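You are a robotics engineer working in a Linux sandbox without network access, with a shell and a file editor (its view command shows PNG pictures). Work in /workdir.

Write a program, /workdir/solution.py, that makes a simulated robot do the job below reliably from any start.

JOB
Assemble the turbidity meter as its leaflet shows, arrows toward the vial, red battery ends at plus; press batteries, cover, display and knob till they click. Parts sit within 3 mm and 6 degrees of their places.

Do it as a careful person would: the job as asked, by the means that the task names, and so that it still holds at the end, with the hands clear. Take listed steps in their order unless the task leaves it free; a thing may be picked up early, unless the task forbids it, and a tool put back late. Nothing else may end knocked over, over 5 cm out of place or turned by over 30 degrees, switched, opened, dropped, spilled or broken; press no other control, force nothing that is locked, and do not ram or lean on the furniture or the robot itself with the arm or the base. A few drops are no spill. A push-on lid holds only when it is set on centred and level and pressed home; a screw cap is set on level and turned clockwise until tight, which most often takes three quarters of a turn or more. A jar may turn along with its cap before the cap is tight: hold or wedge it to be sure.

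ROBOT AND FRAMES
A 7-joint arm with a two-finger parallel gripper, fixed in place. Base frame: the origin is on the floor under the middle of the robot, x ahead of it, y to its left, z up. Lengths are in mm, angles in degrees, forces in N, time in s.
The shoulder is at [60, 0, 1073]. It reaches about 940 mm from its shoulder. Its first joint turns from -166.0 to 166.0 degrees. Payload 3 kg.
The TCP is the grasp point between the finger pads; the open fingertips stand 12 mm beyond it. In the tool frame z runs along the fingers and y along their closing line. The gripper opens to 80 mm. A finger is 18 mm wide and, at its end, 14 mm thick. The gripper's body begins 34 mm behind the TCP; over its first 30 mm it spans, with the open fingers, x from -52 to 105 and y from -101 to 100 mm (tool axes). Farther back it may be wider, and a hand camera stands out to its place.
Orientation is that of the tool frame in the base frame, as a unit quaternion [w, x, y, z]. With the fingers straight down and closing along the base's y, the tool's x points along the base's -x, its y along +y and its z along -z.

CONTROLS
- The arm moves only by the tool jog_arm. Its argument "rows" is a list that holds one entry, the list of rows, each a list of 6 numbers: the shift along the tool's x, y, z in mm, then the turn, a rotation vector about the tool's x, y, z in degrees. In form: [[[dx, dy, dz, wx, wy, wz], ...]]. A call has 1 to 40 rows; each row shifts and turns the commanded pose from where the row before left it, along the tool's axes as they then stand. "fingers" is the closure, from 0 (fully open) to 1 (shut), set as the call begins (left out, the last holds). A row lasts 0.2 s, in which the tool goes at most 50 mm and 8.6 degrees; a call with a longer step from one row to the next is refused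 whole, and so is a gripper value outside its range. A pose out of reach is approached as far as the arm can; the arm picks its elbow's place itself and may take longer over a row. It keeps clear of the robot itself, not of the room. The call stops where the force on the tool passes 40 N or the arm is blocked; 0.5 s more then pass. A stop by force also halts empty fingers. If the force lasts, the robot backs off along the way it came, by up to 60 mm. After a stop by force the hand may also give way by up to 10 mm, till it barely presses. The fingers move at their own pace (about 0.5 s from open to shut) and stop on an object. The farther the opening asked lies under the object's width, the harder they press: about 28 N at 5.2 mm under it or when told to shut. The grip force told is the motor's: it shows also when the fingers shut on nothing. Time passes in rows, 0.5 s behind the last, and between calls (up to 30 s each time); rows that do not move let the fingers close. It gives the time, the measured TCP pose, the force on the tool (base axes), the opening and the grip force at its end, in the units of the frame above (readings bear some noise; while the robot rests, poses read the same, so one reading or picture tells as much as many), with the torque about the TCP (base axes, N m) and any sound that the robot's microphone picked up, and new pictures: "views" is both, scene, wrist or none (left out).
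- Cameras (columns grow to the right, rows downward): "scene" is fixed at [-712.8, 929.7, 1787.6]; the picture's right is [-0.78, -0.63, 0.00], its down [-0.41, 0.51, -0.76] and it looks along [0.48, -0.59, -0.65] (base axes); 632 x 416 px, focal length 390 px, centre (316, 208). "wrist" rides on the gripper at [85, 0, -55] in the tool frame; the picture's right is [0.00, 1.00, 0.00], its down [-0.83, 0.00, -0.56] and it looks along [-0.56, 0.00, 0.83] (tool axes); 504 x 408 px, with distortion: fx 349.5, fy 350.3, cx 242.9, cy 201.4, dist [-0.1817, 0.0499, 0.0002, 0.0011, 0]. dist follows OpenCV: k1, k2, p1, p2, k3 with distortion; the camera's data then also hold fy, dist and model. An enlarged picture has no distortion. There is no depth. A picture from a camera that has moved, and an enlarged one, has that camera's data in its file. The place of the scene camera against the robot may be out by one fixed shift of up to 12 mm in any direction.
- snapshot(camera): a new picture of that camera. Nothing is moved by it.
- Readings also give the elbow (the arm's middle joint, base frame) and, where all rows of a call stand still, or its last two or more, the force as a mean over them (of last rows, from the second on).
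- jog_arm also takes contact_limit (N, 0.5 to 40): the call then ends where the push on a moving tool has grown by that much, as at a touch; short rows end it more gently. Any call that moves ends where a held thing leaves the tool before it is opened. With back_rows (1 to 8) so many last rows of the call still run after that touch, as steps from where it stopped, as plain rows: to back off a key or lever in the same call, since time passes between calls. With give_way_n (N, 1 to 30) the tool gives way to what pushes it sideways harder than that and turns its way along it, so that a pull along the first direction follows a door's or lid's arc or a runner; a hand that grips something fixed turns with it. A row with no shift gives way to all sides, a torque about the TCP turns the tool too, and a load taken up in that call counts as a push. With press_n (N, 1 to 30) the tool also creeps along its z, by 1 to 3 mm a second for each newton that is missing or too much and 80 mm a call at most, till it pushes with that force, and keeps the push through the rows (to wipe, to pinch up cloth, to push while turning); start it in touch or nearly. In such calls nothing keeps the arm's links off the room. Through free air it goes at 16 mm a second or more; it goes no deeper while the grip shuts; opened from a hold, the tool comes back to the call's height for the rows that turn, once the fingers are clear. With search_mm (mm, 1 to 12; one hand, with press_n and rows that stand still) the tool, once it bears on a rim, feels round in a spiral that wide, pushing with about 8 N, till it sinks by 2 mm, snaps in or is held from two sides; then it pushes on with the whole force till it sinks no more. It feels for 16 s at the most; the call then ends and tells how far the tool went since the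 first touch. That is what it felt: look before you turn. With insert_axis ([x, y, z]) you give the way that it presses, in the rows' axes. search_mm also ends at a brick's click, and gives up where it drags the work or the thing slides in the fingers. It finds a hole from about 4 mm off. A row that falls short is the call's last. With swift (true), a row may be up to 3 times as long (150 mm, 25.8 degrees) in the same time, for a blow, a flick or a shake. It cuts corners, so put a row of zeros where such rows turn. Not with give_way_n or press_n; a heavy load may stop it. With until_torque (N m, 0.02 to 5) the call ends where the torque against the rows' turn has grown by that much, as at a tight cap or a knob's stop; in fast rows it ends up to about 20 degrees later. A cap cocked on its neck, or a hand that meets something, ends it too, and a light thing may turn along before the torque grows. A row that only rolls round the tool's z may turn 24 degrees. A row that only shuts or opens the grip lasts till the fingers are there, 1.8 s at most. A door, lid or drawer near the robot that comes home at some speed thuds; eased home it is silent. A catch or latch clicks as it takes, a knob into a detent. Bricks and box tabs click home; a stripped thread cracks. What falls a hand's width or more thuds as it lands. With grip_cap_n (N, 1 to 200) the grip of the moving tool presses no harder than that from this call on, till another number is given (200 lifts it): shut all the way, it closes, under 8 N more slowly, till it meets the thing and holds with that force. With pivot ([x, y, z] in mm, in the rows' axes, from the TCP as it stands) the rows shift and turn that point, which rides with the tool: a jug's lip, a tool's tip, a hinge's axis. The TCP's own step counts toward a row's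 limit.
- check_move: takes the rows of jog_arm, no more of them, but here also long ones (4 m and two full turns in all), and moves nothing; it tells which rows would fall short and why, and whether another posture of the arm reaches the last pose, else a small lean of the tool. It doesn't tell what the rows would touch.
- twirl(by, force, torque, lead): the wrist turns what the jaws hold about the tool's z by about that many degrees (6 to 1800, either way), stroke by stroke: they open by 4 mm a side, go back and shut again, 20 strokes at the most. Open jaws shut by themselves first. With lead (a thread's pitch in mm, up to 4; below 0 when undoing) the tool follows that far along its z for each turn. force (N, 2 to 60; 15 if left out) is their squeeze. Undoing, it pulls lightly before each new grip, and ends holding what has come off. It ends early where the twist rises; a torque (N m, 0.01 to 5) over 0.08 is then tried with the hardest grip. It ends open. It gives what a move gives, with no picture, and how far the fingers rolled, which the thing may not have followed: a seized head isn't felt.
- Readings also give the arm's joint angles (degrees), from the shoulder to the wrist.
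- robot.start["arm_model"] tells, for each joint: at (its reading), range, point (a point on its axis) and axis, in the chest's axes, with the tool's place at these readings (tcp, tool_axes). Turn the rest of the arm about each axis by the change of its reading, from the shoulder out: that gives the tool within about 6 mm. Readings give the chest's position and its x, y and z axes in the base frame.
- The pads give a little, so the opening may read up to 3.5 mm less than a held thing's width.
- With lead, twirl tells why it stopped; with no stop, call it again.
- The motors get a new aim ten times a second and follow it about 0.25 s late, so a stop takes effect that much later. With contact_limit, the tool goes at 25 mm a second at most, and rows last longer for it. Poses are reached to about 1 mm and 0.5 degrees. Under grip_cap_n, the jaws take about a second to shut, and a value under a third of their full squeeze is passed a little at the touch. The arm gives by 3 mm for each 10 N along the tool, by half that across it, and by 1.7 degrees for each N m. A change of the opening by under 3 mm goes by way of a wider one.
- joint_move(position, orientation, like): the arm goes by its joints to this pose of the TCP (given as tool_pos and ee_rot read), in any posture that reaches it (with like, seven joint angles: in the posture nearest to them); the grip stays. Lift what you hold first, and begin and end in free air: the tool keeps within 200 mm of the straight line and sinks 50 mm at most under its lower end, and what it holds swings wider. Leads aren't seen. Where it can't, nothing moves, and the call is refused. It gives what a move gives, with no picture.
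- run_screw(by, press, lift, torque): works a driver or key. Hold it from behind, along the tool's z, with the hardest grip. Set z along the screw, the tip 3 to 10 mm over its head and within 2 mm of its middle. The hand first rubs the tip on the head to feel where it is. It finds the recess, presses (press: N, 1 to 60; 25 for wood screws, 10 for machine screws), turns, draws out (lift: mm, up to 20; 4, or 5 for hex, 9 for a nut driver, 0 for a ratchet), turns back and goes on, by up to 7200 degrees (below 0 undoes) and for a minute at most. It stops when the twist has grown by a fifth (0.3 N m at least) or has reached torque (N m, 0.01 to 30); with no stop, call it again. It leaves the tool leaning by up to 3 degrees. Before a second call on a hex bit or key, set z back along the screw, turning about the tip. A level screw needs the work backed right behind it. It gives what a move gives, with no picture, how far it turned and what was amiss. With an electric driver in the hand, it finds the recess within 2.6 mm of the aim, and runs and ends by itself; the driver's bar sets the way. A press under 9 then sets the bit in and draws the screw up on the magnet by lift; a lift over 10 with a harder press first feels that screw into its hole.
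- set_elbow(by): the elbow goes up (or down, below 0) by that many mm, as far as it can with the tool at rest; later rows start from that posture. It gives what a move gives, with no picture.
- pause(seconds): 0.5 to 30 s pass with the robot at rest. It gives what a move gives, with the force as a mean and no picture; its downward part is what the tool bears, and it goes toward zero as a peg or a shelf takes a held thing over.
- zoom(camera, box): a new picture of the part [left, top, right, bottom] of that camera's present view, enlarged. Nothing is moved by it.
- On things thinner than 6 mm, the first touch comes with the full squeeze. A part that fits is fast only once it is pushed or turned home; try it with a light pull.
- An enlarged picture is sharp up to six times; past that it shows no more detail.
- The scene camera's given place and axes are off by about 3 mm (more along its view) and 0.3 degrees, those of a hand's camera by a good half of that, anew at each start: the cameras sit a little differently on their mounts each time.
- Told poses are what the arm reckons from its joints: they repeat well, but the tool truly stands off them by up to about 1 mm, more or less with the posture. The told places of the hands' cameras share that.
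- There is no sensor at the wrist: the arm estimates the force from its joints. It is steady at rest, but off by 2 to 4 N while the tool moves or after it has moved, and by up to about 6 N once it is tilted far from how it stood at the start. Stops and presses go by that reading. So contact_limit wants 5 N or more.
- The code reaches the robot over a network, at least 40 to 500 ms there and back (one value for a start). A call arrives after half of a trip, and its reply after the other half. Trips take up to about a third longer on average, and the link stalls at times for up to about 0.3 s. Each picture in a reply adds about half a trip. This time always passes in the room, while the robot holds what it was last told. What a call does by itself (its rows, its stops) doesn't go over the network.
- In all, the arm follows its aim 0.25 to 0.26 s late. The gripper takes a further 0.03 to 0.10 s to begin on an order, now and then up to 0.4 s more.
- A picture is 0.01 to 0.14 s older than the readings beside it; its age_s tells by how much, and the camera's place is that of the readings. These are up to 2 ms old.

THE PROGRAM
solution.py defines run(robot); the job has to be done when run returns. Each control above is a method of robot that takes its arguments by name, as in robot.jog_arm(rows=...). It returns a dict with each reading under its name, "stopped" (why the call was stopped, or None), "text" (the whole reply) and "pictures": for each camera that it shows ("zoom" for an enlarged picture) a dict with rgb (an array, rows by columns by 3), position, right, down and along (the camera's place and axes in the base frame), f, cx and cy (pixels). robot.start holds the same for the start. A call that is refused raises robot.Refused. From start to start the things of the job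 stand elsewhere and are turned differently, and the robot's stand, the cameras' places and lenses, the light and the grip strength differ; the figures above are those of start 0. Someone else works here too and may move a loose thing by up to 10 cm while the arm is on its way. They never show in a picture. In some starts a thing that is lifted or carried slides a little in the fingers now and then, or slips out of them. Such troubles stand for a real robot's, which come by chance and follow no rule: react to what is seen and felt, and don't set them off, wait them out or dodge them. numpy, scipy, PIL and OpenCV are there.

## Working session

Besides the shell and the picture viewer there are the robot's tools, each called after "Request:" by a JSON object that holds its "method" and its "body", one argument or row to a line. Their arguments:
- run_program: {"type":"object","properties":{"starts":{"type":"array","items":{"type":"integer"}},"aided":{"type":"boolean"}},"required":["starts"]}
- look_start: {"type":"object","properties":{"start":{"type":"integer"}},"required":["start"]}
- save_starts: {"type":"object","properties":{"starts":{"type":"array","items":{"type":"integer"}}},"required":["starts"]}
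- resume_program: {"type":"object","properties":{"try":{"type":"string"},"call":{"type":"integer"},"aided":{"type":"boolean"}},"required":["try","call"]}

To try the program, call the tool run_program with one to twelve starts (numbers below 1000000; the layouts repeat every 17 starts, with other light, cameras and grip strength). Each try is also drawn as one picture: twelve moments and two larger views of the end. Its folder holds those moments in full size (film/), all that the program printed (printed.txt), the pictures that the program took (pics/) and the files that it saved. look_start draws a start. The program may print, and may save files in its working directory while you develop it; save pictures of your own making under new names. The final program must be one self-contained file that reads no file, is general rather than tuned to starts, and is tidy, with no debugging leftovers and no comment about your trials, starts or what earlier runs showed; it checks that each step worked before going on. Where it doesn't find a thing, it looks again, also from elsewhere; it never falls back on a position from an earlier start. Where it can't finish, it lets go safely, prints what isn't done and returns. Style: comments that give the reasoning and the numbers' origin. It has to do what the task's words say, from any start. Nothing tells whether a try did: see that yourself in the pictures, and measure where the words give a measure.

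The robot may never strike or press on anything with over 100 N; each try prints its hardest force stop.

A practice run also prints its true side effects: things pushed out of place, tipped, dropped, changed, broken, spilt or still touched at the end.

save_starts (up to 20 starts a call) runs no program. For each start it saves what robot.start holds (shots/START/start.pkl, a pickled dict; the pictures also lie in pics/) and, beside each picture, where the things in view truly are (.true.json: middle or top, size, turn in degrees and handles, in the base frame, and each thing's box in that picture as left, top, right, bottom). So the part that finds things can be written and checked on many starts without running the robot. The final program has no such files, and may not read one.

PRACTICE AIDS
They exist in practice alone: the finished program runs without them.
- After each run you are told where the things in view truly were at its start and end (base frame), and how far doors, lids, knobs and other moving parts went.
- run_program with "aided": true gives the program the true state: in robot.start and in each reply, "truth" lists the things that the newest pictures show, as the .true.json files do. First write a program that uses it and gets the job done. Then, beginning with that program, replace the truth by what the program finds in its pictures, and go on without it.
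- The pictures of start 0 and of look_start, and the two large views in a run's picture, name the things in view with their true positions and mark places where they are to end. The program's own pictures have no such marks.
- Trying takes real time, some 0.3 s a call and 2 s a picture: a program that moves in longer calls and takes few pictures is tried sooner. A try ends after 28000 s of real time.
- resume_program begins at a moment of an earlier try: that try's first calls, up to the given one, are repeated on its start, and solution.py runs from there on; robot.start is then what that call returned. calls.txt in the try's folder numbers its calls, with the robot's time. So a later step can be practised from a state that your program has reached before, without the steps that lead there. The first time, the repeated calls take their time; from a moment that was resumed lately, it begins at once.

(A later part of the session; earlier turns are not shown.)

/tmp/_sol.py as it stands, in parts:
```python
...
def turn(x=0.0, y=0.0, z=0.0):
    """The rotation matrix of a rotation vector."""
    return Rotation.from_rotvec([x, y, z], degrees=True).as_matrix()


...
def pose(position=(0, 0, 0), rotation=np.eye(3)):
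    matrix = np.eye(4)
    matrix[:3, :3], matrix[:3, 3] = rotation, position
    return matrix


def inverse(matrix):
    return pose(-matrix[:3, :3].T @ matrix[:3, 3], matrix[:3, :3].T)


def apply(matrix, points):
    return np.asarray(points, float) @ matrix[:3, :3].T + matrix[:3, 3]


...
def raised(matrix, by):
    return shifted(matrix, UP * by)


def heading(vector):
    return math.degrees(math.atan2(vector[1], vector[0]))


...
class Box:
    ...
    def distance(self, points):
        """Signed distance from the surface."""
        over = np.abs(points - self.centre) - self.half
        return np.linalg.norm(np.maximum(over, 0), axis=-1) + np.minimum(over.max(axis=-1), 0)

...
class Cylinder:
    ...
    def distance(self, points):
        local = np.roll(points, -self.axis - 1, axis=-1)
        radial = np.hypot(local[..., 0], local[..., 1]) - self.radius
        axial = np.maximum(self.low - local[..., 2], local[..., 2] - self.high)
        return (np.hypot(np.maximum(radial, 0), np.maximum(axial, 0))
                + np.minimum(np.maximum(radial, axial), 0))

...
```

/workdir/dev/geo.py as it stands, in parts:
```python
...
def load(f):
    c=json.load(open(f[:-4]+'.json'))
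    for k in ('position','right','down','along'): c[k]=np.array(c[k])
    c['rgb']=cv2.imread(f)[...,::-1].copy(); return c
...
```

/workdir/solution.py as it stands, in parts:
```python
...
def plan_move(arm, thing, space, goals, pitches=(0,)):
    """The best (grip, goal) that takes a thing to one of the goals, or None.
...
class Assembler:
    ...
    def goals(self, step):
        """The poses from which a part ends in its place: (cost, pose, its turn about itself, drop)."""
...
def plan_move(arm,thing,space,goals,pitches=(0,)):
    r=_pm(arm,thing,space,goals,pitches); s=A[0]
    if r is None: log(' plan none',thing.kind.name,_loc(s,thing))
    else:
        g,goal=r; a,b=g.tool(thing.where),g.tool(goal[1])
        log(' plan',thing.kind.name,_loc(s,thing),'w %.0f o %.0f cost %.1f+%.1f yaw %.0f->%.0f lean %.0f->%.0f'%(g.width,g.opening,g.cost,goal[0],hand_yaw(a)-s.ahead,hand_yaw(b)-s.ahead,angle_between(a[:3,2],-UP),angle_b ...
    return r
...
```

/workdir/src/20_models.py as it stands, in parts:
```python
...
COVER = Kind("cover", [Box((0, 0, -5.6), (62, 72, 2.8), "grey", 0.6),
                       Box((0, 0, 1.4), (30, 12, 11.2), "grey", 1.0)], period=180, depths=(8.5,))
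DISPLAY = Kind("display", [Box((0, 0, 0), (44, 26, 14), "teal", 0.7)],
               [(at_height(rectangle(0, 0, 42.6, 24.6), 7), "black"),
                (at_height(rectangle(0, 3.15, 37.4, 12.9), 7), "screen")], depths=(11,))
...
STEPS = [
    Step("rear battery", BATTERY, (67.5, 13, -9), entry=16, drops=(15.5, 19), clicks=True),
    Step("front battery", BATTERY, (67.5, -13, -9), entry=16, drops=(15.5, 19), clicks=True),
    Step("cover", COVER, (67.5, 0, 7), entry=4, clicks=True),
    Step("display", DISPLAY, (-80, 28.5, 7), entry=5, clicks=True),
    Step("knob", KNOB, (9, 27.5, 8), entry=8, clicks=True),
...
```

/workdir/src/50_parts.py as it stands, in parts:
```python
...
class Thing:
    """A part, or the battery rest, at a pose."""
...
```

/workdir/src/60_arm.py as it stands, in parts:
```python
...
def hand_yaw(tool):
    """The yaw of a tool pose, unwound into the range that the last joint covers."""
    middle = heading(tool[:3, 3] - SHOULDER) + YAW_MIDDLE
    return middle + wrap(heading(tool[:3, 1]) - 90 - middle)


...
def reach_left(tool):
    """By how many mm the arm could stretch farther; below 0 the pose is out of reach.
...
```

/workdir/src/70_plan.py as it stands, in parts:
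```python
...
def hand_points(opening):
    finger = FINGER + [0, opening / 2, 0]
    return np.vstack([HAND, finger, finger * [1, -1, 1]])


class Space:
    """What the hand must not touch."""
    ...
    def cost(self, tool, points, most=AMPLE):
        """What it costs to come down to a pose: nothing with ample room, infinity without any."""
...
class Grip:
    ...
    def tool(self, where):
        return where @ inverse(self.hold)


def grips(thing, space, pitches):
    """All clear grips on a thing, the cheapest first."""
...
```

```bash
cd /workdir && cat src/80_job.py
```

```text
# ---------------------------------------------------------------------------------------------
# The job
# ---------------------------------------------------------------------------------------------

HOUSING_TOP = at_height(rectangle(0, 0, *HOUSING), 0)
FOUND = 0.55                    # a rating that parts reach and shadows or other things do not


class Setback(Exception):
    """A try went wrong in a way that a new look and another try may mend."""


class Assembler:
    def __init__(self, robot):
        self.arm = Arm(robot)
        self.meter = self.leaflet = self.white = None
        self.loose, self.fitted = [], {}
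        self.held = self.grip = None

    @property
    def floor(self):
        return self.meter[2, 3] - HOUSING_HEIGHT

    @property
    def ahead(self):
        return heading(self.meter[:3, 1])

    def others(self, thing):
        return [other for other in (*self.loose, *self.fitted.values()) if other is not thing]

    def space(self, *without):
        return Space(self.meter, self.leaflet, [t for t in self.others(None) if t not in without])

    # Looking

    def find_meter(self):
        """Look down round the robot from above all that stands on the tables."""
        arm = self.arm
        arm.go(pose([*arm.aim[:2, 3], 1150], arm.aim[:3, :3]))
        own = heading(arm.tool[:3, 3] - SHOULDER)
        for distance, swing in itertools.product((340, 460), (0, 40, -40, 80, -80)):
            yaw = np.clip(own + swing * (1 if own < 20 else -1), -100, 100)
            arm.go(arm.camera_pose(SHOULDER + turn(z=yaw) @ [distance, 0, 200], yaw, 3))
            score, meter = spot_meter(arm.snapshot())
            if score > 0.72:
                view = arm.zoom(apply(meter, HOUSING_TOP), 0.2)
                self.meter = fit_meter([view], meter, (10, 10, 10, 5, 0.01, 0.01), (8, 4, 2))[0]
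                if self.calibrate():
                    return True
                arm.go(raised(arm.aim, 200))
        return False

    def calibrate(self):
        """Measure the meter and the camera's errors from six turns and leans of the hand."""
        arm, tools, views = self.arm, [], []
        arm.go(pose(apply(self.meter, [0, -50, 280]), hand_rotation(self.ahead)))
        for yaw, pitch, y in ((0, 0, 0), (-80, 0, 0), (80, 0, 0), (170, 0, 0), (0, 20, 10), (0, -20, -80)):
            arm.go(pose(apply(self.meter, [0, y, 130]), hand_rotation(self.ahead + yaw, pitch)), rest=2)
            tools.append(arm.tool)
            views.append(arm.zoom(apply(self.meter, HOUSING_TOP), 0.02))
        arm.mount = Mount(tools, [view.told for view in views])
        for view in views:
            view.place(arm.mount)
        self.meter, arm.mount.offset, miss, count = fit_meter(
            views, self.meter, (10, 10, 10, 5, 2, 0.2), (6, 3, 1.5, 0.8))
        for view in views:
            view.place(arm.mount)
        self.white = housing_white(views, self.meter)
        return miss < 0.4 and count > 600

    def survey(self):
        """Map the loose things. If one is missing, look again from other places."""
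        arm, scans, found = self.arm, [], []
        wanted = [step.kind for step in STEPS if step not in self.fitted] + [REST]
        covers = [apply(self.meter, at_height(outline, 0)) for outline in OPENINGS.values()]
        covers += [thing.vertices for thing in self.fitted.values()]
        arm.go(raised(arm.aim, max(self.meter[2, 3] + 150 - arm.aim[2, 3], 0)))
        arm.set_opening(FULL_OPENING)
        for places, y, height, pitch in (((-280, -140, 0, 140, 280), -170, 330, 6),
                                         ((330, 200, -200, -330), -60, 330, -4),
                                         ((-210, -70, 70, 210), -210, 230, -2)):
            for x in places:
                tool = arm.camera_pose(apply(self.meter, [x, y, height]), self.ahead, pitch)
                while reach_left(tool) < 15 and abs(x) > 100:
                    x *= 0.9
                    tool = arm.camera_pose(apply(self.meter, [x, y, height]), self.ahead, pitch)
                arm.go(tool, rest=2)
                view = arm.zoom(apply(self.meter, at_height(rectangle(x, -20, 300, 350), -20)), 0)
                scans.append(Scan(view, self.white, covers))
            if self.leaflet is None:
                housing = apply(self.meter, BODY[0].vertices)
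                self.leaflet = find_leaflet([Scan(s.view, self.white, [housing]) for s in scans], self.meter)[1]
            found = [thing for score, thing in map_table(scans, self.meter, self.leaflet, wanted)
                     if score > FOUND]
            if len(found) == len(wanted):
                break
        self.loose = found

    def scan(self, thing, margin=0.35):
        """A close picture of a thing, with what stands before it masked."""
        view = self.arm.zoom(thing.vertices, margin)
        eye = view.camera[:3, 3]
        distance = np.linalg.norm((thing.where[:3, 3] - eye)[:2])
        before = [other.vertices for other in self.others(thing) if other.kind is not REST
                  and thing is not self.held
                  and np.linalg.norm((other.where[:3, 3] - eye)[:2]) < distance - 8]
        return Scan(view, self.white, before)

    def measure_loose(self, thing):
        """Measure a thing close up; False if it is not where it was."""
        scan, kind = self.scan(thing, 0.5), thing.kind
        floor = thing.vertices[:, 2].min()
        for rest in self.loose:
            if rest.kind is REST and kind is BATTERY:
                on_rest = (np.abs(apply(inverse(rest.where), thing.where[:3, 3]))[:2] < REST.size[:2] / 2).all()
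                floor = self.floor + 6 * on_rest
        where = resting(kind, thing.where[:3, :3], *thing.where[:2, 3], floor)
        where = fit_part([scan], kind, where, np.eye(3), RESTING, (7, 4, 2, 1))
        where = read_direction(scan, kind, where)[0]
        if rating(scan, kind, where) < FOUND:
            return False
        thing.where = where
        return True

    def measure_held(self):
        """Measure how the held part sits in the fingers. It can shift and turn only along the pads."""
        arm, thing, grip = self.arm, self.held, self.grip
        thing.where = arm.tool @ grip.hold
        scan = self.scan(thing)
        tool, fits = scan.view.tool, []
        for slide, tilt in ((0, 0), (5, 0), (3, 7), (3, -7)):
            start = tool @ pose((0, 0, slide), turn(y=tilt)) @ grip.hold
            where = fit_part([scan], thing.kind, start, tool[:3, :3], (2, 0.5, 2, 0.3, 2, 0.3),
                             (4, 2.5, 1.5, 1), tool @ grip.hold)
            fits.append((support(scan, thing.kind, where, 0.8, spacing=1.5)[0] - 0.004 * slide, where))
        score, where = max(fits, key=lambda fit: fit[0])
        if score > 0.4:
            grip.hold = inverse(tool) @ where
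        thing.where = tool @ grip.hold
        return scan.view

    def meter_here(self):
        """The meter's pose as seen from this posture, in which the arm has its own small error."""
        view = self.arm.zoom(apply(self.meter, HOUSING_TOP), 0)
        filled = {"bay" if step.kind is COVER else step.name for step in self.fitted}
        meter, _, miss, count = fit_meter(
            [view], self.meter, (0.7, 0.7, 0.05, 0.1, 0.001, 0.001), (2, 1),
            [name for name in OPENINGS if name not in filled],
            [thing.vertices for thing in self.others(None)])
        return meter if count > 40 and miss < 0.3 else self.meter

    # Moving

    def travel(self, target):
        """Go to a pose over all that stands on the table."""
        arm, points = self.arm, hand_points(self.arm.opening)
        if self.held:
            carried = np.vstack([solid.surface(5) for solid in self.held.kind.solids])
            points = np.vstack([points, apply(self.grip.hold, carried)])
        way = plan_way(arm.aim, target, self.space(self.held), points, self.meter)
        if way is None:
            raise Setback("no clear way")
        arrived = arm.go(*way, pace=20 if self.held else 35, rest=2)
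        self.check_hold()
        if not arrived or np.linalg.norm(arm.tool[:3, 3] - target[:3, 3]) > 5:
            raise Setback("the arm did not get there")

    def check_hold(self):
        # The pads give, so the opening reads up to 3.5 mm less than the part's width.
        if self.held and not -4 < self.arm.opening - self.grip.width < 2.5:
            self.held = None
            raise Setback("the part is not in the fingers")

    def pick(self, thing, goals, pitches=(0,)):
        """Take a thing in a grip that suits one of the goals; gives that goal, or None if none does."""
        arm = self.arm
        for _ in range(3):
            plan = plan_move(arm, thing, self.space(thing), goals, pitches)
            if plan is None:
                return None
            grip, goal = plan
            before = grip.tool(thing.where)
            arm.set_opening(grip.opening)
            self.travel(raised(before, 62))
            if not self.measure_loose(thing):
                raise Setback("the part is not where it was")
            target = grip.tool(thing.where)
            if (np.abs(turn_vector(target[:3, :3] @ before[:3, :3].T)).max() < 12
                    and self.space(thing).cost(target, hand_points(grip.opening)) < np.inf):
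                break
        else:
            raise Setback("the part was seen differently each time")
        above = raised(target, thing.vertices[:, 2].max() + 4 - apply(target, FINGER)[:, 2].min())
        arm.go(above, pace=15, contact_limit=TOUCH)
        if arm.stopped or not arm.go(target, pace=6, contact_limit=TOUCH):
            raise Setback("the hand touched something on its way down")
        arm.set_opening(0)
        self.held, self.grip = thing, grip
        # The pads centre the part and square it up; along them it stays where it was.
        along = apply(inverse(arm.tool), thing.where[:3, 3]) * [1, 0, 1] + grip.hold[:3, 3] * [0, 1, 0]
        grip.hold = pose(along, grip.hold[:3, :3])
        self.check_hold()
        return goal

    def let_go(self):
        arm = self.arm
        self.held.where, self.held = arm.tool @ self.grip.hold, None
        arm.set_opening(self.grip.width + 6)
        arm.go(raised(arm.aim, 50), pace=12, rest=2)

    def set_down(self, where):
        """Stand the held thing on the table."""
        arm, thing = self.arm, self.held
        self.travel(raised(self.grip.tool(where), 25))
        self.measure_held()
        arm.go(raised(self.grip.tool(where), -2), pace=4, contact_limit=TOUCH)
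        self.check_hold()
        self.let_go()
        thing.where = where

    def free_places(self, thing):
        """Goals on the table in front of the meter, where any grip is within reach."""
        kind, space = thing.kind, self.space(thing)
        others = np.vstack([apply(other.where, solid.surface(10)) for other in self.others(thing)
                            for solid in other.kind.solids] + [apply(self.meter, BODY[1].surface(10))])
        spots = apply(self.meter, [(x, y, 0) for x in range(-200, 201, 20) for y in (-110, -130)])[:, :2]
        room = np.linalg.norm(spots[:, None] - others[None, :, :2], axis=2).min(axis=1)
        room -= np.hypot(*kind.size[:2]) / 2
        costs = 0.3 * np.maximum(35 - room, 0) + np.linalg.norm(spots - thing.where[:2, 3], axis=1) / 200
        return [(costs[i], resting(kind, turn(z=yaw) @ self.meter[:3, :3], *spots[i], space.floor))
                for i in np.argsort(costs)[:4] if room[i] > 5 for yaw in range(0, 360, 30)]

    def move_aside(self, thing):
        """Bring a thing, in a leaning grip if need be, to a free place; False if that cannot be done."""
        goal = self.pick(thing, self.free_places(thing), (0, 12, -12, 24, -24, 36, -36))
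        if goal is not None:
            self.set_down(goal[1])
        return goal is not None

    # Assembling

    def goals(self, step):
        """The poses from which a part ends in its place: (cost, pose, its turn about itself, drop)."""
        kind = step.kind
        if kind is BATTERY:         # a battery may roll, which lets the hand lean away from the leaflet
            turns = [(0, turn()), (3, turn(x=8)), (3, turn(x=-8))]
        else:
            turns = [(0, turn(z=yaw)) for yaw in range(0, 360, kind.period or 15)]
        goals = [(cost + 0.3 * (drop - step.drops[0]),
                  raised(self.meter @ step.place @ pose(rotation=spin), drop), pose(rotation=spin), drop)
                 for cost, spin in turns for drop in step.drops]
        return sorted(goals, key=lambda goal: goal[0])

    def fetch(self, step):
        """Get a part for this step into the hand; gives the goal that the grip suits."""
        things = [thing for thing in self.loose if thing.kind is step.kind]
        if not things:
            raise Setback("the part was not found")
        things.sort(key=lambda thing: np.linalg.norm(thing.where[:3, 3] - SHOULDER))
        for thing in things:
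            goal = self.pick(thing, self.goals(step))
            if goal is not None:
                return goal
        # No upright grip fits both ends: the part goes by way of a free place, after its
        # neighbours if they hem it in.
        thing = things[0]
        near = sorted((other for other in self.loose if other.kind is not REST),
                      key=lambda other: np.linalg.norm(other.where[:3, 3] - thing.where[:3, 3]))
        if not any(self.move_aside(other) for other in near[:3]):
            raise Setback("no grip is clear")
        return None

    def insert(self, step, spin, drop):
        """Line the held part up with its place and put it in."""
        arm, grip, clicks = self.arm, self.grip, self.arm.clicks
        place = self.meter @ step.place @ spin
        self.travel(raised(grip.tool(place), step.entry + 12))
        for _ in range(4):
            self.measure_held()
            place = self.meter_here() @ step.place @ spin
            seat = grip.tool(place)
            foot = apply(grip.hold, [0, 0, -step.kind.size[2] / 2])
            arm.line_up(raised(seat, max(step.entry, drop) + 3), foot, 0.4)
            self.check_hold()
            arm.go(raised(seat, drop or -2), pace=3, contact_limit=TOUCH)
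            self.check_hold()
            if step.kind is BATTERY:
                return

            def is_in():
                left = arm.tool[2, 3] - seat[2, 3]
                return arm.clicks > clicks if step.clicks else left < max(drop + 2, step.entry - 8)

            if not is_in():
                arm.feel(20 if step.clicks else 9)
                self.check_hold()
            if is_in():
                return
            arm.go(raised(seat, step.entry + 12), pace=8, rest=2)
            self.check_hold()
        raise Setback("the part would not go in")

    def press(self, thing, seat):
        """Press a part down with the shut fingers till it clicks."""
        arm, clicks = self.arm, self.arm.clicks
        arm.set_opening(0)
        top = seat[:3, 3] + UP * (thing.kind.size[2] / 2 + FINGERTIP)
        tool = pose(top, hand_rotation(self.ahead))
        self.travel(raised(tool, 30))
        arm.go(raised(tool, 10), pace=10)
        for force in (15, 25):
            arm.go(raised(tool, -9), pace=2, contact_limit=force)
            if arm.clicks > clicks:
                break
        arm.go(raised(tool, 50), pace=15, rest=2)
        return arm.clicks > clicks

    def assemble(self, step):
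        """One try at a step; False if it only prepared the next try."""
        goal = self.fetch(step)
        if goal is None:
            return False
        thing = self.held
        self.insert(step, *goal[2:])
        self.let_go()
        seat = self.meter @ step.place
        self.loose.remove(thing)
        thing.where = seat
        self.fitted[step] = thing
        self.scan(thing)
        if step.kind is BATTERY and not self.press(thing, seat):
            print("no click")
        return True

    def recover(self):
        arm = self.arm
        if self.held:
            places = self.free_places(self.held)
            space, points = self.space(self.held), hand_points(self.grip.width + 6)
            self.set_down(min(places, key=lambda goal: goal[0] + space.cost(self.grip.tool(goal[1]), points))[1])
        self.survey()

    def work(self):
        if not self.find_meter():
            print("Not done: the meter was not found, so nothing was assembled.")
            return
        self.survey()
        for step in STEPS:
            for _ in range(6):
                try:
                    if self.assemble(step):
                        break
                except Setback as setback:
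                    print(f"{step.name}: {setback}; looking again.")
                    self.recover()
            else:
                print("Not done:", step.name)
        self.arm.go(raised(self.arm.aim, 100))


def run(robot):
    Assembler(robot).work()
```

```bash
cd /workdir && cat dev/tail.py dev/env.py dev/sv.py dev/mk.sh; ls runs; ls runs/013_start0 runs/013_start1 | head -60
```

```text
# ---- dev only
import pickle,traceback,re
KN={'lamp block':LAMP,'sensor block':SENSOR,'lens block':LENS,'sealed sample vial':VIAL,'light hood':HOOD,'green battery':BATTERY,'battery cover':COVER,'display module':DISPLAY,'zero knob':KNOB,'battery rest':REST}
np.set_printoptions(precision=2,suppress=True,linewidth=200)
LOG=open('log.txt','w'); VIEWS=[]; A=[None]
def log(*a): print(*a,file=LOG,flush=True)
class Spy:
    def __init__(s,r): s.r=r; s.start=r.start; s.Refused=r.Refused; s.n=0; s.last=[]
    def __getattr__(s,name):
        def f(**k):
            rep=getattr(s.r,name)(**k); s.n+=1
            if 'truth' in rep and name in('zoom','snapshot'): s.last=rep['truth']
            kk={a:(round(b,2) if isinstance(b,float) else b) for a,b in k.items() if a not in('rows','insert_axis')}
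            if name=='jog_arm':
                ex=[p for p in rep['text'].split('\n') if p.split(':')[0] not in ('time_s','tool_pos','ee_rot','contact_force','mean force','ft_torque','opening','finger_force','joint angles','elbow','chest position','chest axes') and not p.startswith('joints allow')]
                ex=' '.join(ex).replace('the force on the tool changed by as much as was asked; the commanded pose now lies on the row\'s line, as far along as the tool got','TOUCH')
                log('   %d r%d'%(s.n,len(k['rows'][0])),kk or '',rep['time_s'],rep['tool_pos'],rep['contact_force'],rep['opening'],ex)
            elif name=='check_move' and 'would fall short' in rep: log('   %d'%s.n,rep['text'])
            return rep
        return f
def _wrap(cls,name,before=None,after=None):
    f=getattr(cls,name)
    def g(self,*a,**k):
        c=before(self,*a,**k) if before else None
        try: r=f(self,*a,**k)
        except Setback as e:
            if not hasattr(e,'seen'): e.seen=1; log('!! SETBACK in',name,e)
            raise
        if after: after(self,r,c,*a,**k)
        return r
    setattr(cls,name,g)
TAG=['']
def _keep(self,v,c,*a,**k):
    s=A[0]; VIEWS.append((TAG[0],dict(v.__dict__,smooth=None,rgb=v.rgb.astype(np.uint8),truth=self.robot.last,call=self.robot.n)))
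_wrap(Arm,'zoom',after=_keep); _wrap(Arm,'snapshot',after=_keep)
def _truth(s,th):
    c=[t for t in s.arm.robot.last if KN.get(t['name']) is th.kind]
    if not c: return ''
    t=min(c,key=lambda t:np.linalg.norm(th.where[:3,3]-t['centre']))
    return 'err %s yaw %.0f tilt %s'%(th.where[:3,3]-t['centre'],wrap(heading(th.where[:3,0])-t['yaw']) if th.kind.period else 0,t['tilt'])
def _tag(t):
    def f(s,*a,**k):
        th=a[0] if a and isinstance(a[0],Thing) else s.held
        TAG[0]=t+(' '+th.kind.name if th else '')
        return (th.where.copy() if th else None,s.grip.hold.copy() if s.grip else None)
    return f
def _note(s,th,start=None):
    VIEWS[-1][1].update(kind=th.kind.name,where=th.where.copy(),start=start)
def _loc(s,th): return apply(inverse(s.meter),th.where[:3,3]).round().astype(int).tolist()
_wrap(Assembler,'calibrate',_tag('cal'),lambda s,r,c:log('calibrated',r,s.meter[:3,3],s.arm.mount.shift,s.arm.mount.offset[:3,3],s.white))
_wrap(Assembler,'survey',_tag('survey'),lambda s,r,c:log('survey',len(s.loose),[(t.kind.name[:4],*_loc(s,t)) for t in s.loose],'leaflet',apply(inverse(s.meter),s.leaflet[:3,3])))
_wrap(Assembler,'measure_loose',_tag('hover'),lambda s,r,c,th:(_note(s,th,c[0]),log(' hover',th.kind.name,r,'#%d'%(len(VIEWS)-1),th.where[:3,3]-c[0][:3,3],_truth(s,th))))
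_wrap(Assembler,'measure_held',_tag('held'),lambda s,r,c:(_note(s,s.held,c[1]),log(' held #%d'%(len(VIEWS)-1),s.grip.hold[:3,3]-c[1][:3,3],turn_vector(s.grip.hold[:3,:3]@c[1][:3,:3].T),_truth(s,s.held))))
_wrap(Assembler,'meter_here',_tag('meter'),lambda s,r,c:log(' meter',r[:3,3]-s.meter[:3,3]))
_wrap(Assembler,'assemble',lambda s,st:log('=====',st.name),lambda s,r,c,st:log(' done',r,_truth(s,s.fitted[st]) if st in s.fitted else ''))
_wrap(Assembler,'let_go',_tag('left')); _wrap(Assembler,'move_aside',lambda s,t:log(' ASIDE',t.kind.name))
_pm=plan_move
def plan_move(arm,thing,space,goals,pitches=(0,)):
    r=_pm(arm,thing,space,goals,pitches); s=A[0]
    if r is None: log(' plan none',thing.kind.name,_loc(s,thing))
    else:
        g,goal=r; a,b=g.tool(thing.where),g.tool(goal[1])
        log(' plan',thing.kind.name,_loc(s,thing),'w %.0f o %.0f cost %.1f+%.1f yaw %.0f->%.0f lean %.0f->%.0f'%(g.width,g.opening,g.cost,goal[0],hand_yaw(a)-s.ahead,hand_yaw(b)-s.ahead,angle_between(a[:3,2],-UP),angle_between(b[:3,2],-UP)),goal[3:] )
    return r
def run(robot):
    s=A[0]=Assembler(Spy(robot))
    try: s.work()
    except Exception as e: log(traceback.format_exc()); print('CRASH',repr(e))
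    finally: pickle.dump(VIEWS,open('views.pkl','wb')); pickle.dump((s.meter,s.white,s.leaflet),open('M.pkl','wb'))
import glob,pickle,sys,json,os,time
sys.path.insert(0,'/workdir/dev')
_src=''.join(open(f).read() for f in sorted(glob.glob('/workdir/src/*.py')))
open('/tmp/_sol.py','w').write(_src)
exec(compile(_src,'/tmp/_sol.py','exec'))
np.set_printoptions(precision=2,suppress=True,linewidth=200)
def rpose(r):
    q=r['ee_rot']; return pose(r['tool_pos'],Rotation.from_quat([*q[1:],q[0]]).as_matrix())
def survey(i):
    d='/workdir/runs/%s_start%d/'%('005' if i<9 else '006',i)
    rs=[pickle.load(open(d+'o%d.pkl'%k,'rb')) for k in range(4)]
    tr={}
    for r in rs:
        for t in r['truth']: tr[t['name'],tuple(t['centre'])]=t
    st=pickle.load(open('/workdir/shots/%d/start.pkl'%i,'rb'))
    mt=Mount([rpose(st)],[told_pose(st['pictures']['wrist'])])
    vs=[View(r['pictures']['wrist'],mt,r['opening']) for r in rs]
    M,off=pickle.load(open('/workdir/dev/meters.pkl','rb'))[i][:2]
    M=shifted(M,-mt.shift); M[2,3]=766
    M,off,e,n=fit_meter(vs,M,(5,5,.3,2,2,.2),(6,3,2))
    mt.offset=off
    for v in vs: v.place(mt)
    return vs,list(tr.values()),M
def show(im,f='/workdir/dev/v.png'): cv2.imwrite(f,np.ascontiguousarray(np.clip(im,0,255).astype(np.uint8)[...,::-1]))
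def tile(ims,cols):
    ims=list(ims)
    while len(ims)%cols: ims.append(ims[0]*0)
    return np.vstack([np.hstack(ims[i:i+cols]) for i in range(0,len(ims),cols)])
KN={'lamp block':LAMP,'sensor block':SENSOR,'lens block':LENS,'sealed sample vial':VIAL,'light hood':HOOD,'green battery':BATTERY,'battery cover':COVER,'display module':DISPLAY,'zero knob':KNOB,'battery rest':REST}
def mkview(d):
    v=View.__new__(View); v.__dict__.update(d); v.rgb=v.rgb.astype(np.float32); v.smooth=cv2.GaussianBlur(v.rgb,(0,0),1.0); return v
def draw(im,view,kind,T,col=(0,255,0),s=1):
    for c,_,px,n in outline(view,kind,T,1.5,True):
        for u,v in px*s:
            if 0<=u<im.shape[1] and 0<=v<im.shape[0]: im[int(v),int(u)]=col
def housing_pts(M): return apply(M,Box((0,0,-12.5),(*HOUSING,25)).vertices)
# sv.py run cols scale pattern
import sys,pickle,cv2,numpy as np,re
vs=pickle.load(open('/workdir/runs/%s/views.pkl'%sys.argv[1],'rb')); cols=int(sys.argv[2]); sc=float(sys.argv[3]); pat=sys.argv[4]
o=[]
for i,(t,d) in enumerate(vs):
    if re.search(pat,'%d %s'%(i,t)):
        a=cv2.resize(d['rgb'][::-1,::-1,::-1],(int(504*sc),int(408*sc)),interpolation=cv2.INTER_AREA).copy()
        cv2.putText(a,'%d %s'%(i,t),(3,a.shape[0]-5),0,0.42,(0,255,255),1);o.append(a)
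while len(o)%cols:o.append(o[0]*0)
cv2.imwrite('/workdir/dev/v.png',np.vstack([np.hstack(o[i:i+cols]) for i in range(0,len(o),cols)]))
cd /workdir; cat src/*.py dev/tail.py > solution.py; python -m py_compile solution.py
002_start1
003_start0
004_start0
005_start0
005_start1
005_start2
005_start3
005_start4
005_start5
005_start6
005_start7
005_start8
006_start10
006_start11
006_start12
006_start13
006_start14
006_start15
006_start16
006_start9
007_start9
008_start9
009_start9
010_start0
010_start10
010_start3
010_start4
010_start7
011_start1
012_start0
012_start1
013_start0
013_start1
runs/013_start0:
M.pkl
calls.txt
film
film.png
log.txt
pics
printed.txt
solution.py
views.pkl

runs/013_start1:
M.pkl
calls.txt
film
film.png
log.txt
pics
printed.txt
solution.py
views.pkl
```

View /workdir/runs/013_start0/film.png

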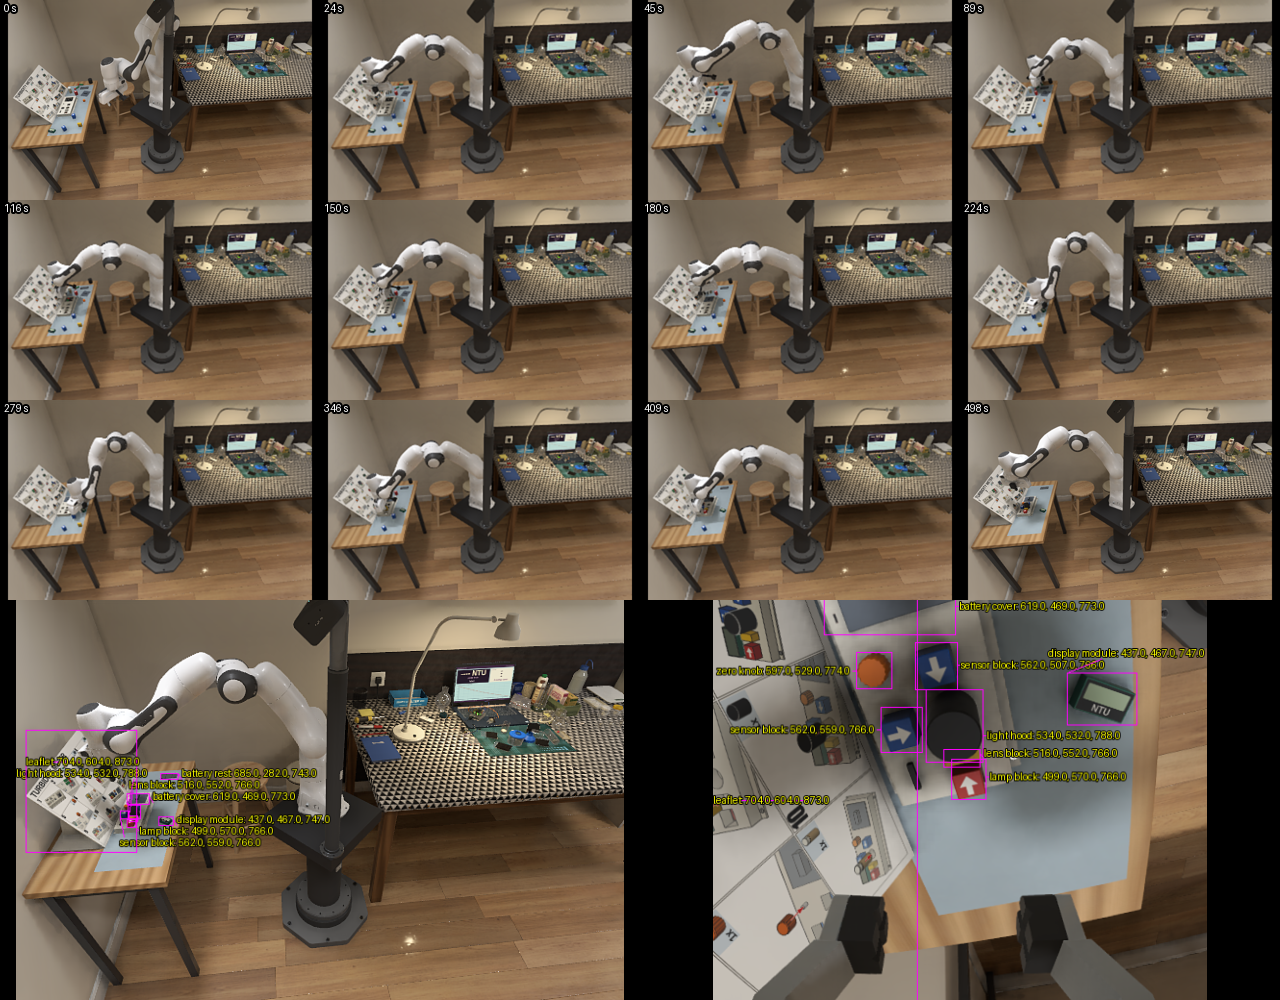

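```bash
cd /workdir && grep -v '^   ' runs/013_start0/log.txt | cut -c1-260 | head -120
```

```text
calibrated True [571.34 516.26 765.52] [-0.69  1.51 -0.64] [-0.41 -1.63 -2.01] [215.48 202.37 182.21]
survey 12 [('sens', -248, -41, -8), ('batt', 246, -86, -23), ('knob', 59, -119, -18), ('sens', -130, -80, -8), ('batt', 247, -19, -19), ('cove', 162, -110, -19), ('lamp', 157, -35, -8), ('lens', -225, -144, -8), ('batt', 297, -43, -19), ('hood', 325, -130, -4)
===== rear battery
 plan battery [297, -43, -19] w 14 o 20 cost 3.6+4.0 yaw 170->90 lean 0->8 (19,)
 hover battery True #14 [-0.51  0.42 -0.  ] err [-0.95 -0.67 -0.38] yaw -0 tilt 9
 held #15 [-0.   -0.17 -1.36] [-0.    0.51 -0.03] err [-1.11  1.01  0.92] yaw -0 tilt 2
 meter [-1.21  0.47  0.02]
 done True err [ 1.31 -0.21 -6.48] yaw 0 tilt 2
===== front battery
 plan battery [247, -19, -19] w 14 o 26 cost 0.9+1.1 yaw 52->-90 lean 0->0 (19,)
 hover battery True #18 [-0.12  1.66  0.  ] err [ 0.06  0.31 -0.38] yaw 0 tilt 9
 held #19 [ 1.43 -0.14 -1.95] [0.   1.48 0.06] err [-1.25  1.01  1.51] yaw -0 tilt 9
 meter [0. 0. 0.]
 done True err [-0.05 -0.62 -6.48] yaw 0 tilt 13
===== cover
 plan cover [162, -110, -19] w 12 o 24 cost 0.0+0.0 yaw -17->-90 lean 0->0 (0,)
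 hover cover True #22 [0.35 1.07 0.01] err [ 0.51  0.59 -0.45] yaw -0 tilt 0
 held #23 [-2.02 -0.07 -1.97] [-0.05 -0.38 -0.11] err [ 1.96 -1.49  1.01] yaw 0 tilt 0
 meter [-0.64  0.    0.01]
 done True err [ 0.13 -0.42 -0.48] yaw 0 tilt 0
===== display
 plan none display [-250, 47, -19]
 ASIDE display
 plan display [-250, 47, -19] w 26 o 38 cost 1.9+1.3 yaw -21->-30 lean 12->12 ()
 hover display True #26 [ 0.62 -0.44  0.  ] err [ 0.22  0.46 -0.46] yaw 0 tilt 0
 held #27 [ 1.39 -0.29 -2.24] [ 0.01  0.02 -0.08] err [-0.8   0.16  0.78] yaw 0 tilt 0
 done False 
===== display
 plan none display [-60, -130, -19]
 ASIDE display
 plan display [-60, -130, -19] w 26 o 38 cost 0.0+0.0 yaw 150->150 lean 0->0 ()
 hover display True #28 [-1.05  0.74  0.  ] err [-1.   -0.66 -0.48] yaw 0 tilt 0
 held #29 [ 1.77 -0.02 -2.05] [ 0.01  0.21 -0.11] err [1.39 0.82 2.  ] yaw 0 tilt 0
 done False 
===== display
 plan none display [-60, -130, -19]
 ASIDE display
 plan display [-60, -130, -19] w 26 o 38 cost 0.0+0.0 yaw 150->150 lean 0->0 ()
 hover display True #30 [-1.11  0.06  0.  ] err [-0.06 -0.34 -0.48] yaw 0 tilt 0
 held #31 [ 1.46 -0.04 -2.03] [ 0.02  0.2  -0.17] err [0.41 0.16 1.67] yaw 0 tilt 0
 done False 
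===== display
 plan none display [-60, -130, -19]
 ASIDE display
 plan display [-60, -130, -19] w 26 o 38 cost 0.0+0.0 yaw 150->150 lean 0->0 ()
 hover display True #32 [-1.2  -0.03  0.  ] err [-0.15 -0.43 -0.48] yaw 0 tilt 0
 held #33 [ 1.57 -0.05 -2.29] [ 0.02  0.33 -0.16] err [1.15 0.26 1.41] yaw 0 tilt 0
 done False 
===== display
 plan none display [-60, -130, -19]
 ASIDE display
 plan display [-60, -130, -19] w 26 o 38 cost 0.0+0.0 yaw 150->150 lean 0->0 ()
 hover display True #34 [-1.33 -0.21  0.  ] err [-0.28  0.39 -0.48] yaw 0 tilt 0
 held #35 [ 1.68 -0.05 -2.37] [ 0.03  0.3  -0.17] err [ 0.77 -0.06  1.35] yaw 0 tilt 0
 done False 
===== display
 plan none display [-60, -130, -19]
 ASIDE display
 plan display [-60, -130, -19] w 26 o 38 cost 0.0+0.0 yaw 150->150 lean 0->0 ()
 hover display True #36 [-1.4   0.38  0.  ] err [-0.35 -0.02 -0.48] yaw 0 tilt 0
 held #37 [ 1.54 -0.03 -2.02] [ 0.06  0.49 -0.18] err [0.5  0.71 1.56] yaw 0 tilt 0
 done False 
===== knob
 plan knob [59, -119, -18] w 19 o 31 cost 0.0+0.0 yaw 2->-0 lean 0->0 (0,)
 hover knob True #38 [0.58 0.2  0.  ] err [ 0.26  0.5  -0.47] yaw 0 tilt 0
 held #39 [-1.   -0.22 -0.64] [ 0.01 -0.01 -0.  ] err [ 0.85  0.91 -0.3 ] yaw 0 tilt 0
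 meter [-0.36  0.63  0.03]
 done True err [ 0.14  0.37 -0.48] yaw 0 tilt 0
===== lens
 plan lens block [-225, -144, -8] w 12 o 24 cost 0.0+0.0 yaw -2->-0 lean 0->0 (0,)
 hover lens block True #42 [0.96 0.53 0.  ] err [ 0.5   0.62 -0.47] yaw -0 tilt 0
 held #43 [ 0.63 -0.16 -1.54] [ 0.01  0.12 -0.01] err [0.03 0.69 1.13] yaw 0 tilt 0
 meter [1.   0.22 0.02]
 done True err [-0.28 -0.03 -0.48] yaw -180 tilt 0
===== lamp
 plan lamp block [157, -35, -8] w 22 o 34 cost 1.6+0.0 yaw 40->90 lean 0->0 (0,)
 hover lamp block True #46 [0.18 0.72 0.  ] err [ 0.23  1.2  -0.45] yaw -0 tilt 0
 held #47 [ 0.58 -0.34 -1.57] [ 0.52  1.77 -0.22] err [0.5  0.57 0.75] yaw 0 tilt 1
 meter [ 0.67 -0.35  0.01]
 done True err [-1.15 -0.2  -0.48] yaw 0 tilt 0
===== side sensor
 plan sensor block [-130, -80, -8] w 22 o 34 cost 0.0+2.4 yaw 6->0 lean 0->0 (8,)
 hover sensor block True #50 [0.76 0.76 0.  ] err [ 1.09  0.31 -0.45] yaw 0 tilt 0
 held #51 [ 0.82 -0.11 -1.32] [-0.07  1.66  0.02] err [ 0.64 -0.56  0.57] yaw 0 tilt 0
 meter [ 0.66 -0.41  0.01]
 done True err [-0.68  0.17 -0.48] yaw 0 tilt 0
===== through sensor
 plan sensor block [-248, -41, -8] w 22 o 34 cost 1.6+0.0 yaw 46->0 lean 0->0 (0,)
 hover sensor block True #54 [0.36 0.28 0.  ] err [ 0.24  0.19 -0.47] yaw -0 tilt 0
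 held #55 [ 0.36 -0.17 -1.4 ] [-0.17  1.71  0.05] err [ 0.27 -0.14  0.89] yaw -0 tilt 0
 meter [0.37 0.32 0.01]
 done True err [-0.61 -0.58 -0.48] yaw 0 tilt 0
===== vial
 plan vial [190, 20, 3] w 24 o 36 cost 0.0+0.0 yaw 38->45 lean 0->0 (0,)
 hover vial True #58 [-0.54  0.45  0.  ] err [-0.2   0.97 -0.47] yaw 0 tilt 0
 held #59 [-1.97 -0.07  0.02] [-0.   -2.38 -0.  ] err [-0.2   2.81 -0.58] yaw 0 tilt 0
 meter [0.3  0.18 0.  ]
 done True err [-1.02  0.76  2.52] yaw 0 tilt 0
===== hood
 plan hood [325, -130, -4] w 35 o 47 cost 0.0+0.0 yaw 80->75 lean 0->0 (0,)
 hover hood True #62 [0.5  0.64 0.  ] err [-0.11  0.02 -0.48] yaw 0 tilt 0
 held #63 [ 0.23 -0.11 -1.58] [ 0.   -0.59  0.  ] err [ 0.58 -0.3   0.73] yaw 0 tilt 0
 meter [0.2  0.25 0.01]
 done True err [ 0.98  0.76 -0.48] yaw 0 tilt 0
```

```bash
cd /workdir && cat > dev/t.py <<'E'
from env import *
M,white,L=pickle.load(open('/workdir/runs/013_start0/M.pkl','rb'))
print(apply(inverse(M),L[:3,3]))
th=Thing(DISPLAY,M@pose((-60,-130,-19),turn(z=150)))
sp=Space(M,L,[Thing(COVER,M@STEPS[2].place)])
for g in grips(th,sp,(0,)):
    put=g.tool(M@STEPS[3].place); pts=hand_points(g.width+6)
    P=apply(put,pts)
    print(round(g.width),round(g.cost,1),round(hand_yaw(put)-heading(M[:3,1])),sp.cost(put,pts),reach_left(put),reach_left(raised(put,70)),[round(s.distance(apply(b,P)).min(),1) for s,b,_,_ in sp.solids])
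E
cd dev && python t.py
```

```text
[ 33.37  71.29 -23.  ]
26 0.0 -90 inf 20.756366338762632 20.756366338762632 [np.float64(3.0), np.float64(25.0), np.float64(13.7), np.float64(68.9), np.float64(-12.8), np.float64(91.0), np.float64(95.9)]
44 0.0 0 3.5999999999997274 41.950017351521865 47.18918133547652 [np.float64(3.0), np.float64(25.0), np.float64(13.0), np.float64(39.0), np.float64(39.0), np.float64(46.1), np.float64(43.9)]
44 0.0 180 inf 33.24363366123731 33.24363366123731 [np.float64(3.0), np.float64(25.0), np.float64(13.0), np.float64(39.0), np.float64(-11.5), np.float64(46.1), np.float64(43.9)]
```

```bash
cd /workdir && grep -n -A14 '===== display' runs/013_start0/log.txt | cut -c1-420 | head -60; grep -n -B1 -A6 'plan none display' runs/013_start1/log.txt | cut -c1-420 | head -40
```

```text
85:===== display
86- plan none display [-250, 47, -19]
87- ASIDE display
88- plan display [-250, 47, -19] w 26 o 38 cost 1.9+1.3 yaw -21->-30 lean 12->12 ()
89-   95 r3 {'fingers': 0.53} 182.3 [619.0, 469.2, 832.1] [-0.2, 0.3, -0.4] 38.2 
90-   96 r16  186.2 [428.0, 726.7, 818.3] [-0.5, 0.1, -0.4] 38.2 
91- hover display True #26 [ 0.62 -0.44  0.  ] err [ 0.22  0.46 -0.46] yaw 0 tilt 0
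92-   98 r5 {'contact_limit': 8.0} 189.2 [428.2, 726.1, 770.5] [-0.1, -0.4, -0.5] 38.2 
93-   99 r4 {'contact_limit': 8.0} 190.7 [428.5, 725.1, 756.4] [-0.5, 0.7, -0.8] 38.2 
94-   100 r3 {'fingers': 1.0} 192.2 [428.5, 725.2, 756.8] [-0.4, 0.3, 0.2] 25.3 
95-   101 r21  197.0 [436.0, 466.9, 782.3] [-0.5, -0.5, -0.9] 25.3 
96- held #27 [ 1.39 -0.29 -2.24] [ 0.01  0.02 -0.08] err [-0.8   0.16  0.78] yaw 0 tilt 0
97-   103 r9 {'contact_limit': 8.0} 199.9 [437.4, 468.0, 756.6] [-1.2, 0.0, 0.6] 25.3 stopped in row 9: TOUCH
98-   104 r3 {'fingers': 0.6} 201.4 [437.5, 467.9, 756.6] [-1.1, -0.1, 0.6] 32.5 
99-   105 r7  203.5 [437.5, 468.1, 806.7] [-1.1, 0.5, -1.1] 32.5 
--
101:===== display
102- plan none display [-60, -130, -19]
103- ASIDE display
104- plan display [-60, -130, -19] w 26 o 38 cost 0.0+0.0 yaw 150->150 lean 0->0 ()
105-   107 r3 {'fingers': 0.52} 205.4 [437.5, 468.1, 806.7] [-0.9, 0.5, -1.0] 38.4 
106-   108 r32  212.5 [437.4, 467.5, 816.4] [-1.3, -0.5, -0.2] 38.4 
107- hover display True #28 [-1.05  0.74  0.  ] err [-1.   -0.66 -0.48] yaw 0 tilt 0
108-   110 r5 {'contact_limit': 8.0} 215.5 [436.1, 468.1, 769.1] [-0.8, 0.8, -0.7] 38.4 
109-   111 r4 {'contact_limit': 8.0} 217.0 [436.1, 467.2, 754.8] [-0.2, 1.3, 0.3] 38.4 
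110-   112 r3 {'fingers': 1.0} 218.4 [436.1, 467.2, 754.9] [0.0, 1.2, 0.2] 25.3 
111-   113 r9  220.9 [437.7, 466.2, 780.1] [0.3, -0.1, -1.0] 25.3 
112- held #29 [ 1.77 -0.02 -2.05] [ 0.01  0.21 -0.11] err [1.39 0.82 2.  ] yaw 0 tilt 0
113-   115 r9 {'contact_limit': 8.0} 223.8 [435.4, 466.8, 755.0] [-0.4, -0.8, 0.8] 25.3 stopped in row 9: TOUCH
114-   116 r3 {'fingers': 0.6} 225.1 [435.5, 466.8, 755.0] [0.2, -0.6, -0.2] 32.5 
115-   117 r7  227.2 [435.8, 466.3, 804.6] [-0.2, 0.6, -0.1] 32.5 
--
117:===== display
118- plan none display [-60, -130, -19]
119- ASIDE display
120- plan display [-60, -130, -19] w 26 o 38 cost 0.0+0.0 yaw 150->150 lean 0->0 ()
121-   119 r3 {'fingers': 0.52} 228.9 [435.8, 466.3, 804.5] [-0.4, 0.7, 0.1] 38.4 
122-   120 r5  230.5 [437.1, 465.9, 816.2] [-0.1, 0.8, 0.3] 38.4 
123- hover display True #30 [-1.11  0.06  0.  ] err [-0.06 -0.34 -0.48] yaw 0 tilt 0
124-   122 r5 {'contact_limit': 8.0} 233.6 [436.5, 466.4, 770.0] [-1.0, -0.4, -0.7] 38.4 
125-   123 r4 {'contact_limit': 8.0} 235.1 [435.3, 467.0, 754.6] [0.0, 0.0, -0.7] 38.4 
126-   124 r3 {'fingers': 1.0} 236.5 [435.2, 466.9, 754.7] [-0.6, 0.5, -0.4] 25.3 
127-   125 r9  239.0 [436.6, 466.7, 779.8] [-0.3, 0.2, -0.3] 25.3 
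128- held #31 [ 1.46 -0.04 -2.03] [ 0.02  0.2  -0.17] err [0.41 0.16 1.67] yaw 0 tilt 0
129-   127 r9 {'contact_limit': 8.0} 242.1 [435.0, 466.8, 754.7] [-0.1, 0.2, 0.5] 25.3 stopped in row 9: TOUCH
130-   128 r3 {'fingers': 0.6} 243.5 [435.0, 466.8, 754.7] [0.3, 0.2, -0.8] 32.5 
131-   129 r7  245.6 [434.9, 466.7, 804.7] [-1.0, -0.6, -0.9] 32.5 
--
133:===== display
134- plan none display [-60, -130, -19]
135- ASIDE display
136- plan display [-60, -130, -19] w 26 o 38 cost 0.0+0.0 yaw 150->150 lean 0->0 ()
137-   131 r3 {'fingers': 0.52} 247.4 [434.8, 466.7, 804.6] [-1.3, -0.6, -1.3] 38.4 
138-   132 r5  249.0 [437.2, 466.6, 816.6] [-2.0, -0.1, -0.8] 38.4 
139- hover display True #32 [-1.2  -0.03  0.  ] err [-0.15 -0.43 -0.48] yaw 0 tilt 0
140-   134 r5 {'contact_limit': 8.0} 252.1 [435.8, 466.6, 769.1] [-0.8, -1.0, 0.0] 38.4 
141-   135 r4 {'contact_limit': 8.0} 253.6 [436.4, 466.8, 754.7] [-0.2, -0.3, -1.4] 38.4 
142-   136 r3 {'fingers': 1.0} 255.1 [436.3, 466.8, 754.7] [-0.1, -0.3, -1.3] 25.3 
143-   137 r9  257.5 [437.1, 467.0, 779.3] [-1.6, 0.0, -1.7] 25.3 
144- held #33 [ 1.57 -0.05 -2.29] [ 0.02  0.33 -0.16] err [1.15 0.26 1.41] yaw 0 tilt 0
82-===== display
83: plan none display [-37, -110, -19]
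84- ASIDE display
85- plan display [-37, -110, -19] w 44 o 56 cost 0.0+0.2 yaw 184->180 lean 0->0 ()
86-   91 r3 {'fingers': 0.3} 169.7 [440.8, 432.8, 835.8] [0.6, 0.4, 0.3] 56.3 
87-   92 r31  176.6 [290.2, 428.2, 815.9] [2.5, 0.8, 1.7] 56.3 
88- hover display True #26 [-0.3   0.64  0.  ] err [-0.46 -0.52 -0.98] yaw -0 tilt 0
89-   94 r5 {'contact_limit': 8.0} 179.7 [290.4, 428.7, 769.1] [0.9, -0.5, 2.8] 56.3 
--
98-===== display
99: plan none display [-60, -130, -19]
100- ASIDE display
101- plan display [-60, -130, -19] w 44 o 56 cost 0.0+0.0 yaw 0->0 lean 0->0 ()
102-   103 r3 {'fingers': 0.3} 193.7 [259.8, 430.8, 803.6] [0.9, -0.7, -0.4] 55.6 
103-   104 r30  200.3 [260.1, 430.8, 816.1] [1.7, -1.7, 1.2] 55.6 
104- hover display True #28 [-0.02  0.95  0.  ] err [ 0.36  0.57 -0.99] yaw -0 tilt 0
105-   106 r5 {'contact_limit': 8.0} 203.4 [260.4, 431.3, 768.6] [1.6, 1.1, 1.1] 55.6 
--
114-===== display
115: plan none display [-60, -130, -19]
116- ASIDE display
117- plan display [-60, -130, -19] w 44 o 56 cost 0.0+0.0 yaw 0->0 lean 0->0 ()
118-   115 r3 {'fingers': 0.3} 216.9 [261.4, 431.5, 804.2] [0.6, -0.8, 0.0] 56.3 
119-   116 r5  218.6 [260.6, 430.9, 815.6] [0.4, -1.7, 0.0] 56.3 
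120- hover display True #30 [1.12 1.34 0.  ] err [ 0.51  0.95 -1.  ] yaw 0 tilt 0
121-   118 r5 {'contact_limit': 8.0} 221.7 [261.4, 431.4, 769.1] [0.9, -0.1, 1.4] 56.3 
--
130-===== display
131: plan none display [-60, -130, -19]
132- ASIDE display
133- plan display [-60, -130, -19] w 44 o 56 cost 0.0+0.0 yaw 0->0 lean 0->0 ()
134-   127 r3 {'fingers': 0.3} 235.0 [262.0, 432.8, 803.8] [1.8, -2.2, -1.3] 56.3 
135-   128 r5  236.7 [260.6, 430.5, 815.8] [0.5, -0.1, -1.2] 56.3 
136- hover display True #32 [ 3.52 -0.79  0.  ] err [-0.09 -0.17 -0.99] yaw 0 tilt 0
137-   130 r5 {'contact_limit': 8.0} 239.7 [263.5, 429.9, 769.0] [2.7, -0.5, 0.8] 56.3 
--
146-===== display
147: plan none display [-60, -130, -19]
148- ASIDE display
149- plan display [-60, -130, -19] w 44 o 56 cost 0.0+0.0 yaw 0->0 lean 0->0 ()
```

```bash
cd /workdir && sh dev/mk.sh; diff runs/013_start0/solution.py solution.py; cat > dev/t.py <<'E'
from env import *
M,white,L=pickle.load(open('/workdir/runs/013_start0/M.pkl','rb'))
th=Thing(DISPLAY,M@pose((-60,-130,-19),turn(z=150)))
sp=Space(M,L,[Thing(COVER,M@STEPS[2].place)])
class A:
    def can_follow(s,*a): return True
s=Assembler.__new__(Assembler); s.meter=M
print(s.goals(STEPS[3]))
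print(plan_move(A(),th,sp,s.goals(STEPS[3])))
vs=pickle.load(open('/workdir/runs/013_start0/views.pkl','rb'))
d=vs[28][1]; print(d['where'], inverse(M)@d['where'])
th=Thing(DISPLAY,d['where'])
for g in grips(th,sp,(0,)):
    put=g.tool(M@STEPS[3].place); pts=hand_points(g.width+6)
    P=apply(put,pts)
    print(round(g.width),round(g.cost,1),round(hand_yaw(put)-heading(M[:3,1])),sp.cost(put,pts),reach_left(put),reach_left(raised(put,70)),[round(s.distance(apply(b,P)).min(),1) for s,b,_,_ in sp.solids])
E
cd dev && python t.py
```

```text
[(0.0, array([[  0.71,   0.71,   0.  , 534.84],
       [ -0.71,   0.71,   0.  , 592.93],
       [  0.  ,   0.  ,   1.  , 772.52],
       [  0.  ,   0.  ,   0.  ,   1.  ]]), array([[1., 0., 0., 0.],
       [0., 1., 0., 0.],
       [0., 0., 1., 0.],
       [0., 0., 0., 1.]]), 0)]
(<env.Grip object at 0x7f823e96ca50>, (0.0, array([[  0.71,   0.71,   0.  , 534.84],
       [ -0.71,   0.71,   0.  , 592.93],
       [  0.  ,   0.  ,   1.  , 772.52],
       [  0.  ,   0.  ,   0.  ,   1.  ]]), array([[1., 0., 0., 0.],
       [0., 1., 0., 0.],
       [0., 0., 1., 0.],
       [0., 0., 0., 1.]]), 0))
[[ -0.96   0.27   0.   436.  ]
 [ -0.27  -0.96   0.   467.34]
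 [  0.    -0.     1.   746.52]
 [  0.     0.     0.     1.  ]] [[  -0.49    0.87    0.    -61.27]
 [  -0.87   -0.49    0.   -130.22]
 [   0.     -0.      1.    -19.  ]
 [   0.      0.      0.      1.  ]]
26 0.0 -90 inf 20.7563670503381 20.7563670503381 [np.float64(3.0), np.float64(25.0), np.float64(13.7), np.float64(68.9), np.float64(-12.8), np.float64(91.0), np.float64(95.8)]
26 0.0 90 inf 41.95026709697731 47.18943068810836 [np.float64(3.0), np.float64(25.0), np.float64(13.7), np.float64(49.0), np.float64(-12.8), np.float64(54.7), np.float64(49.0)]
44 0.0 180 inf 33.243632949473636 33.243632949473636 [np.float64(3.0), np.float64(25.0), np.float64(13.0), np.float64(39.0), np.float64(-11.5), np.float64(46.1), np.float64(43.9)]
```

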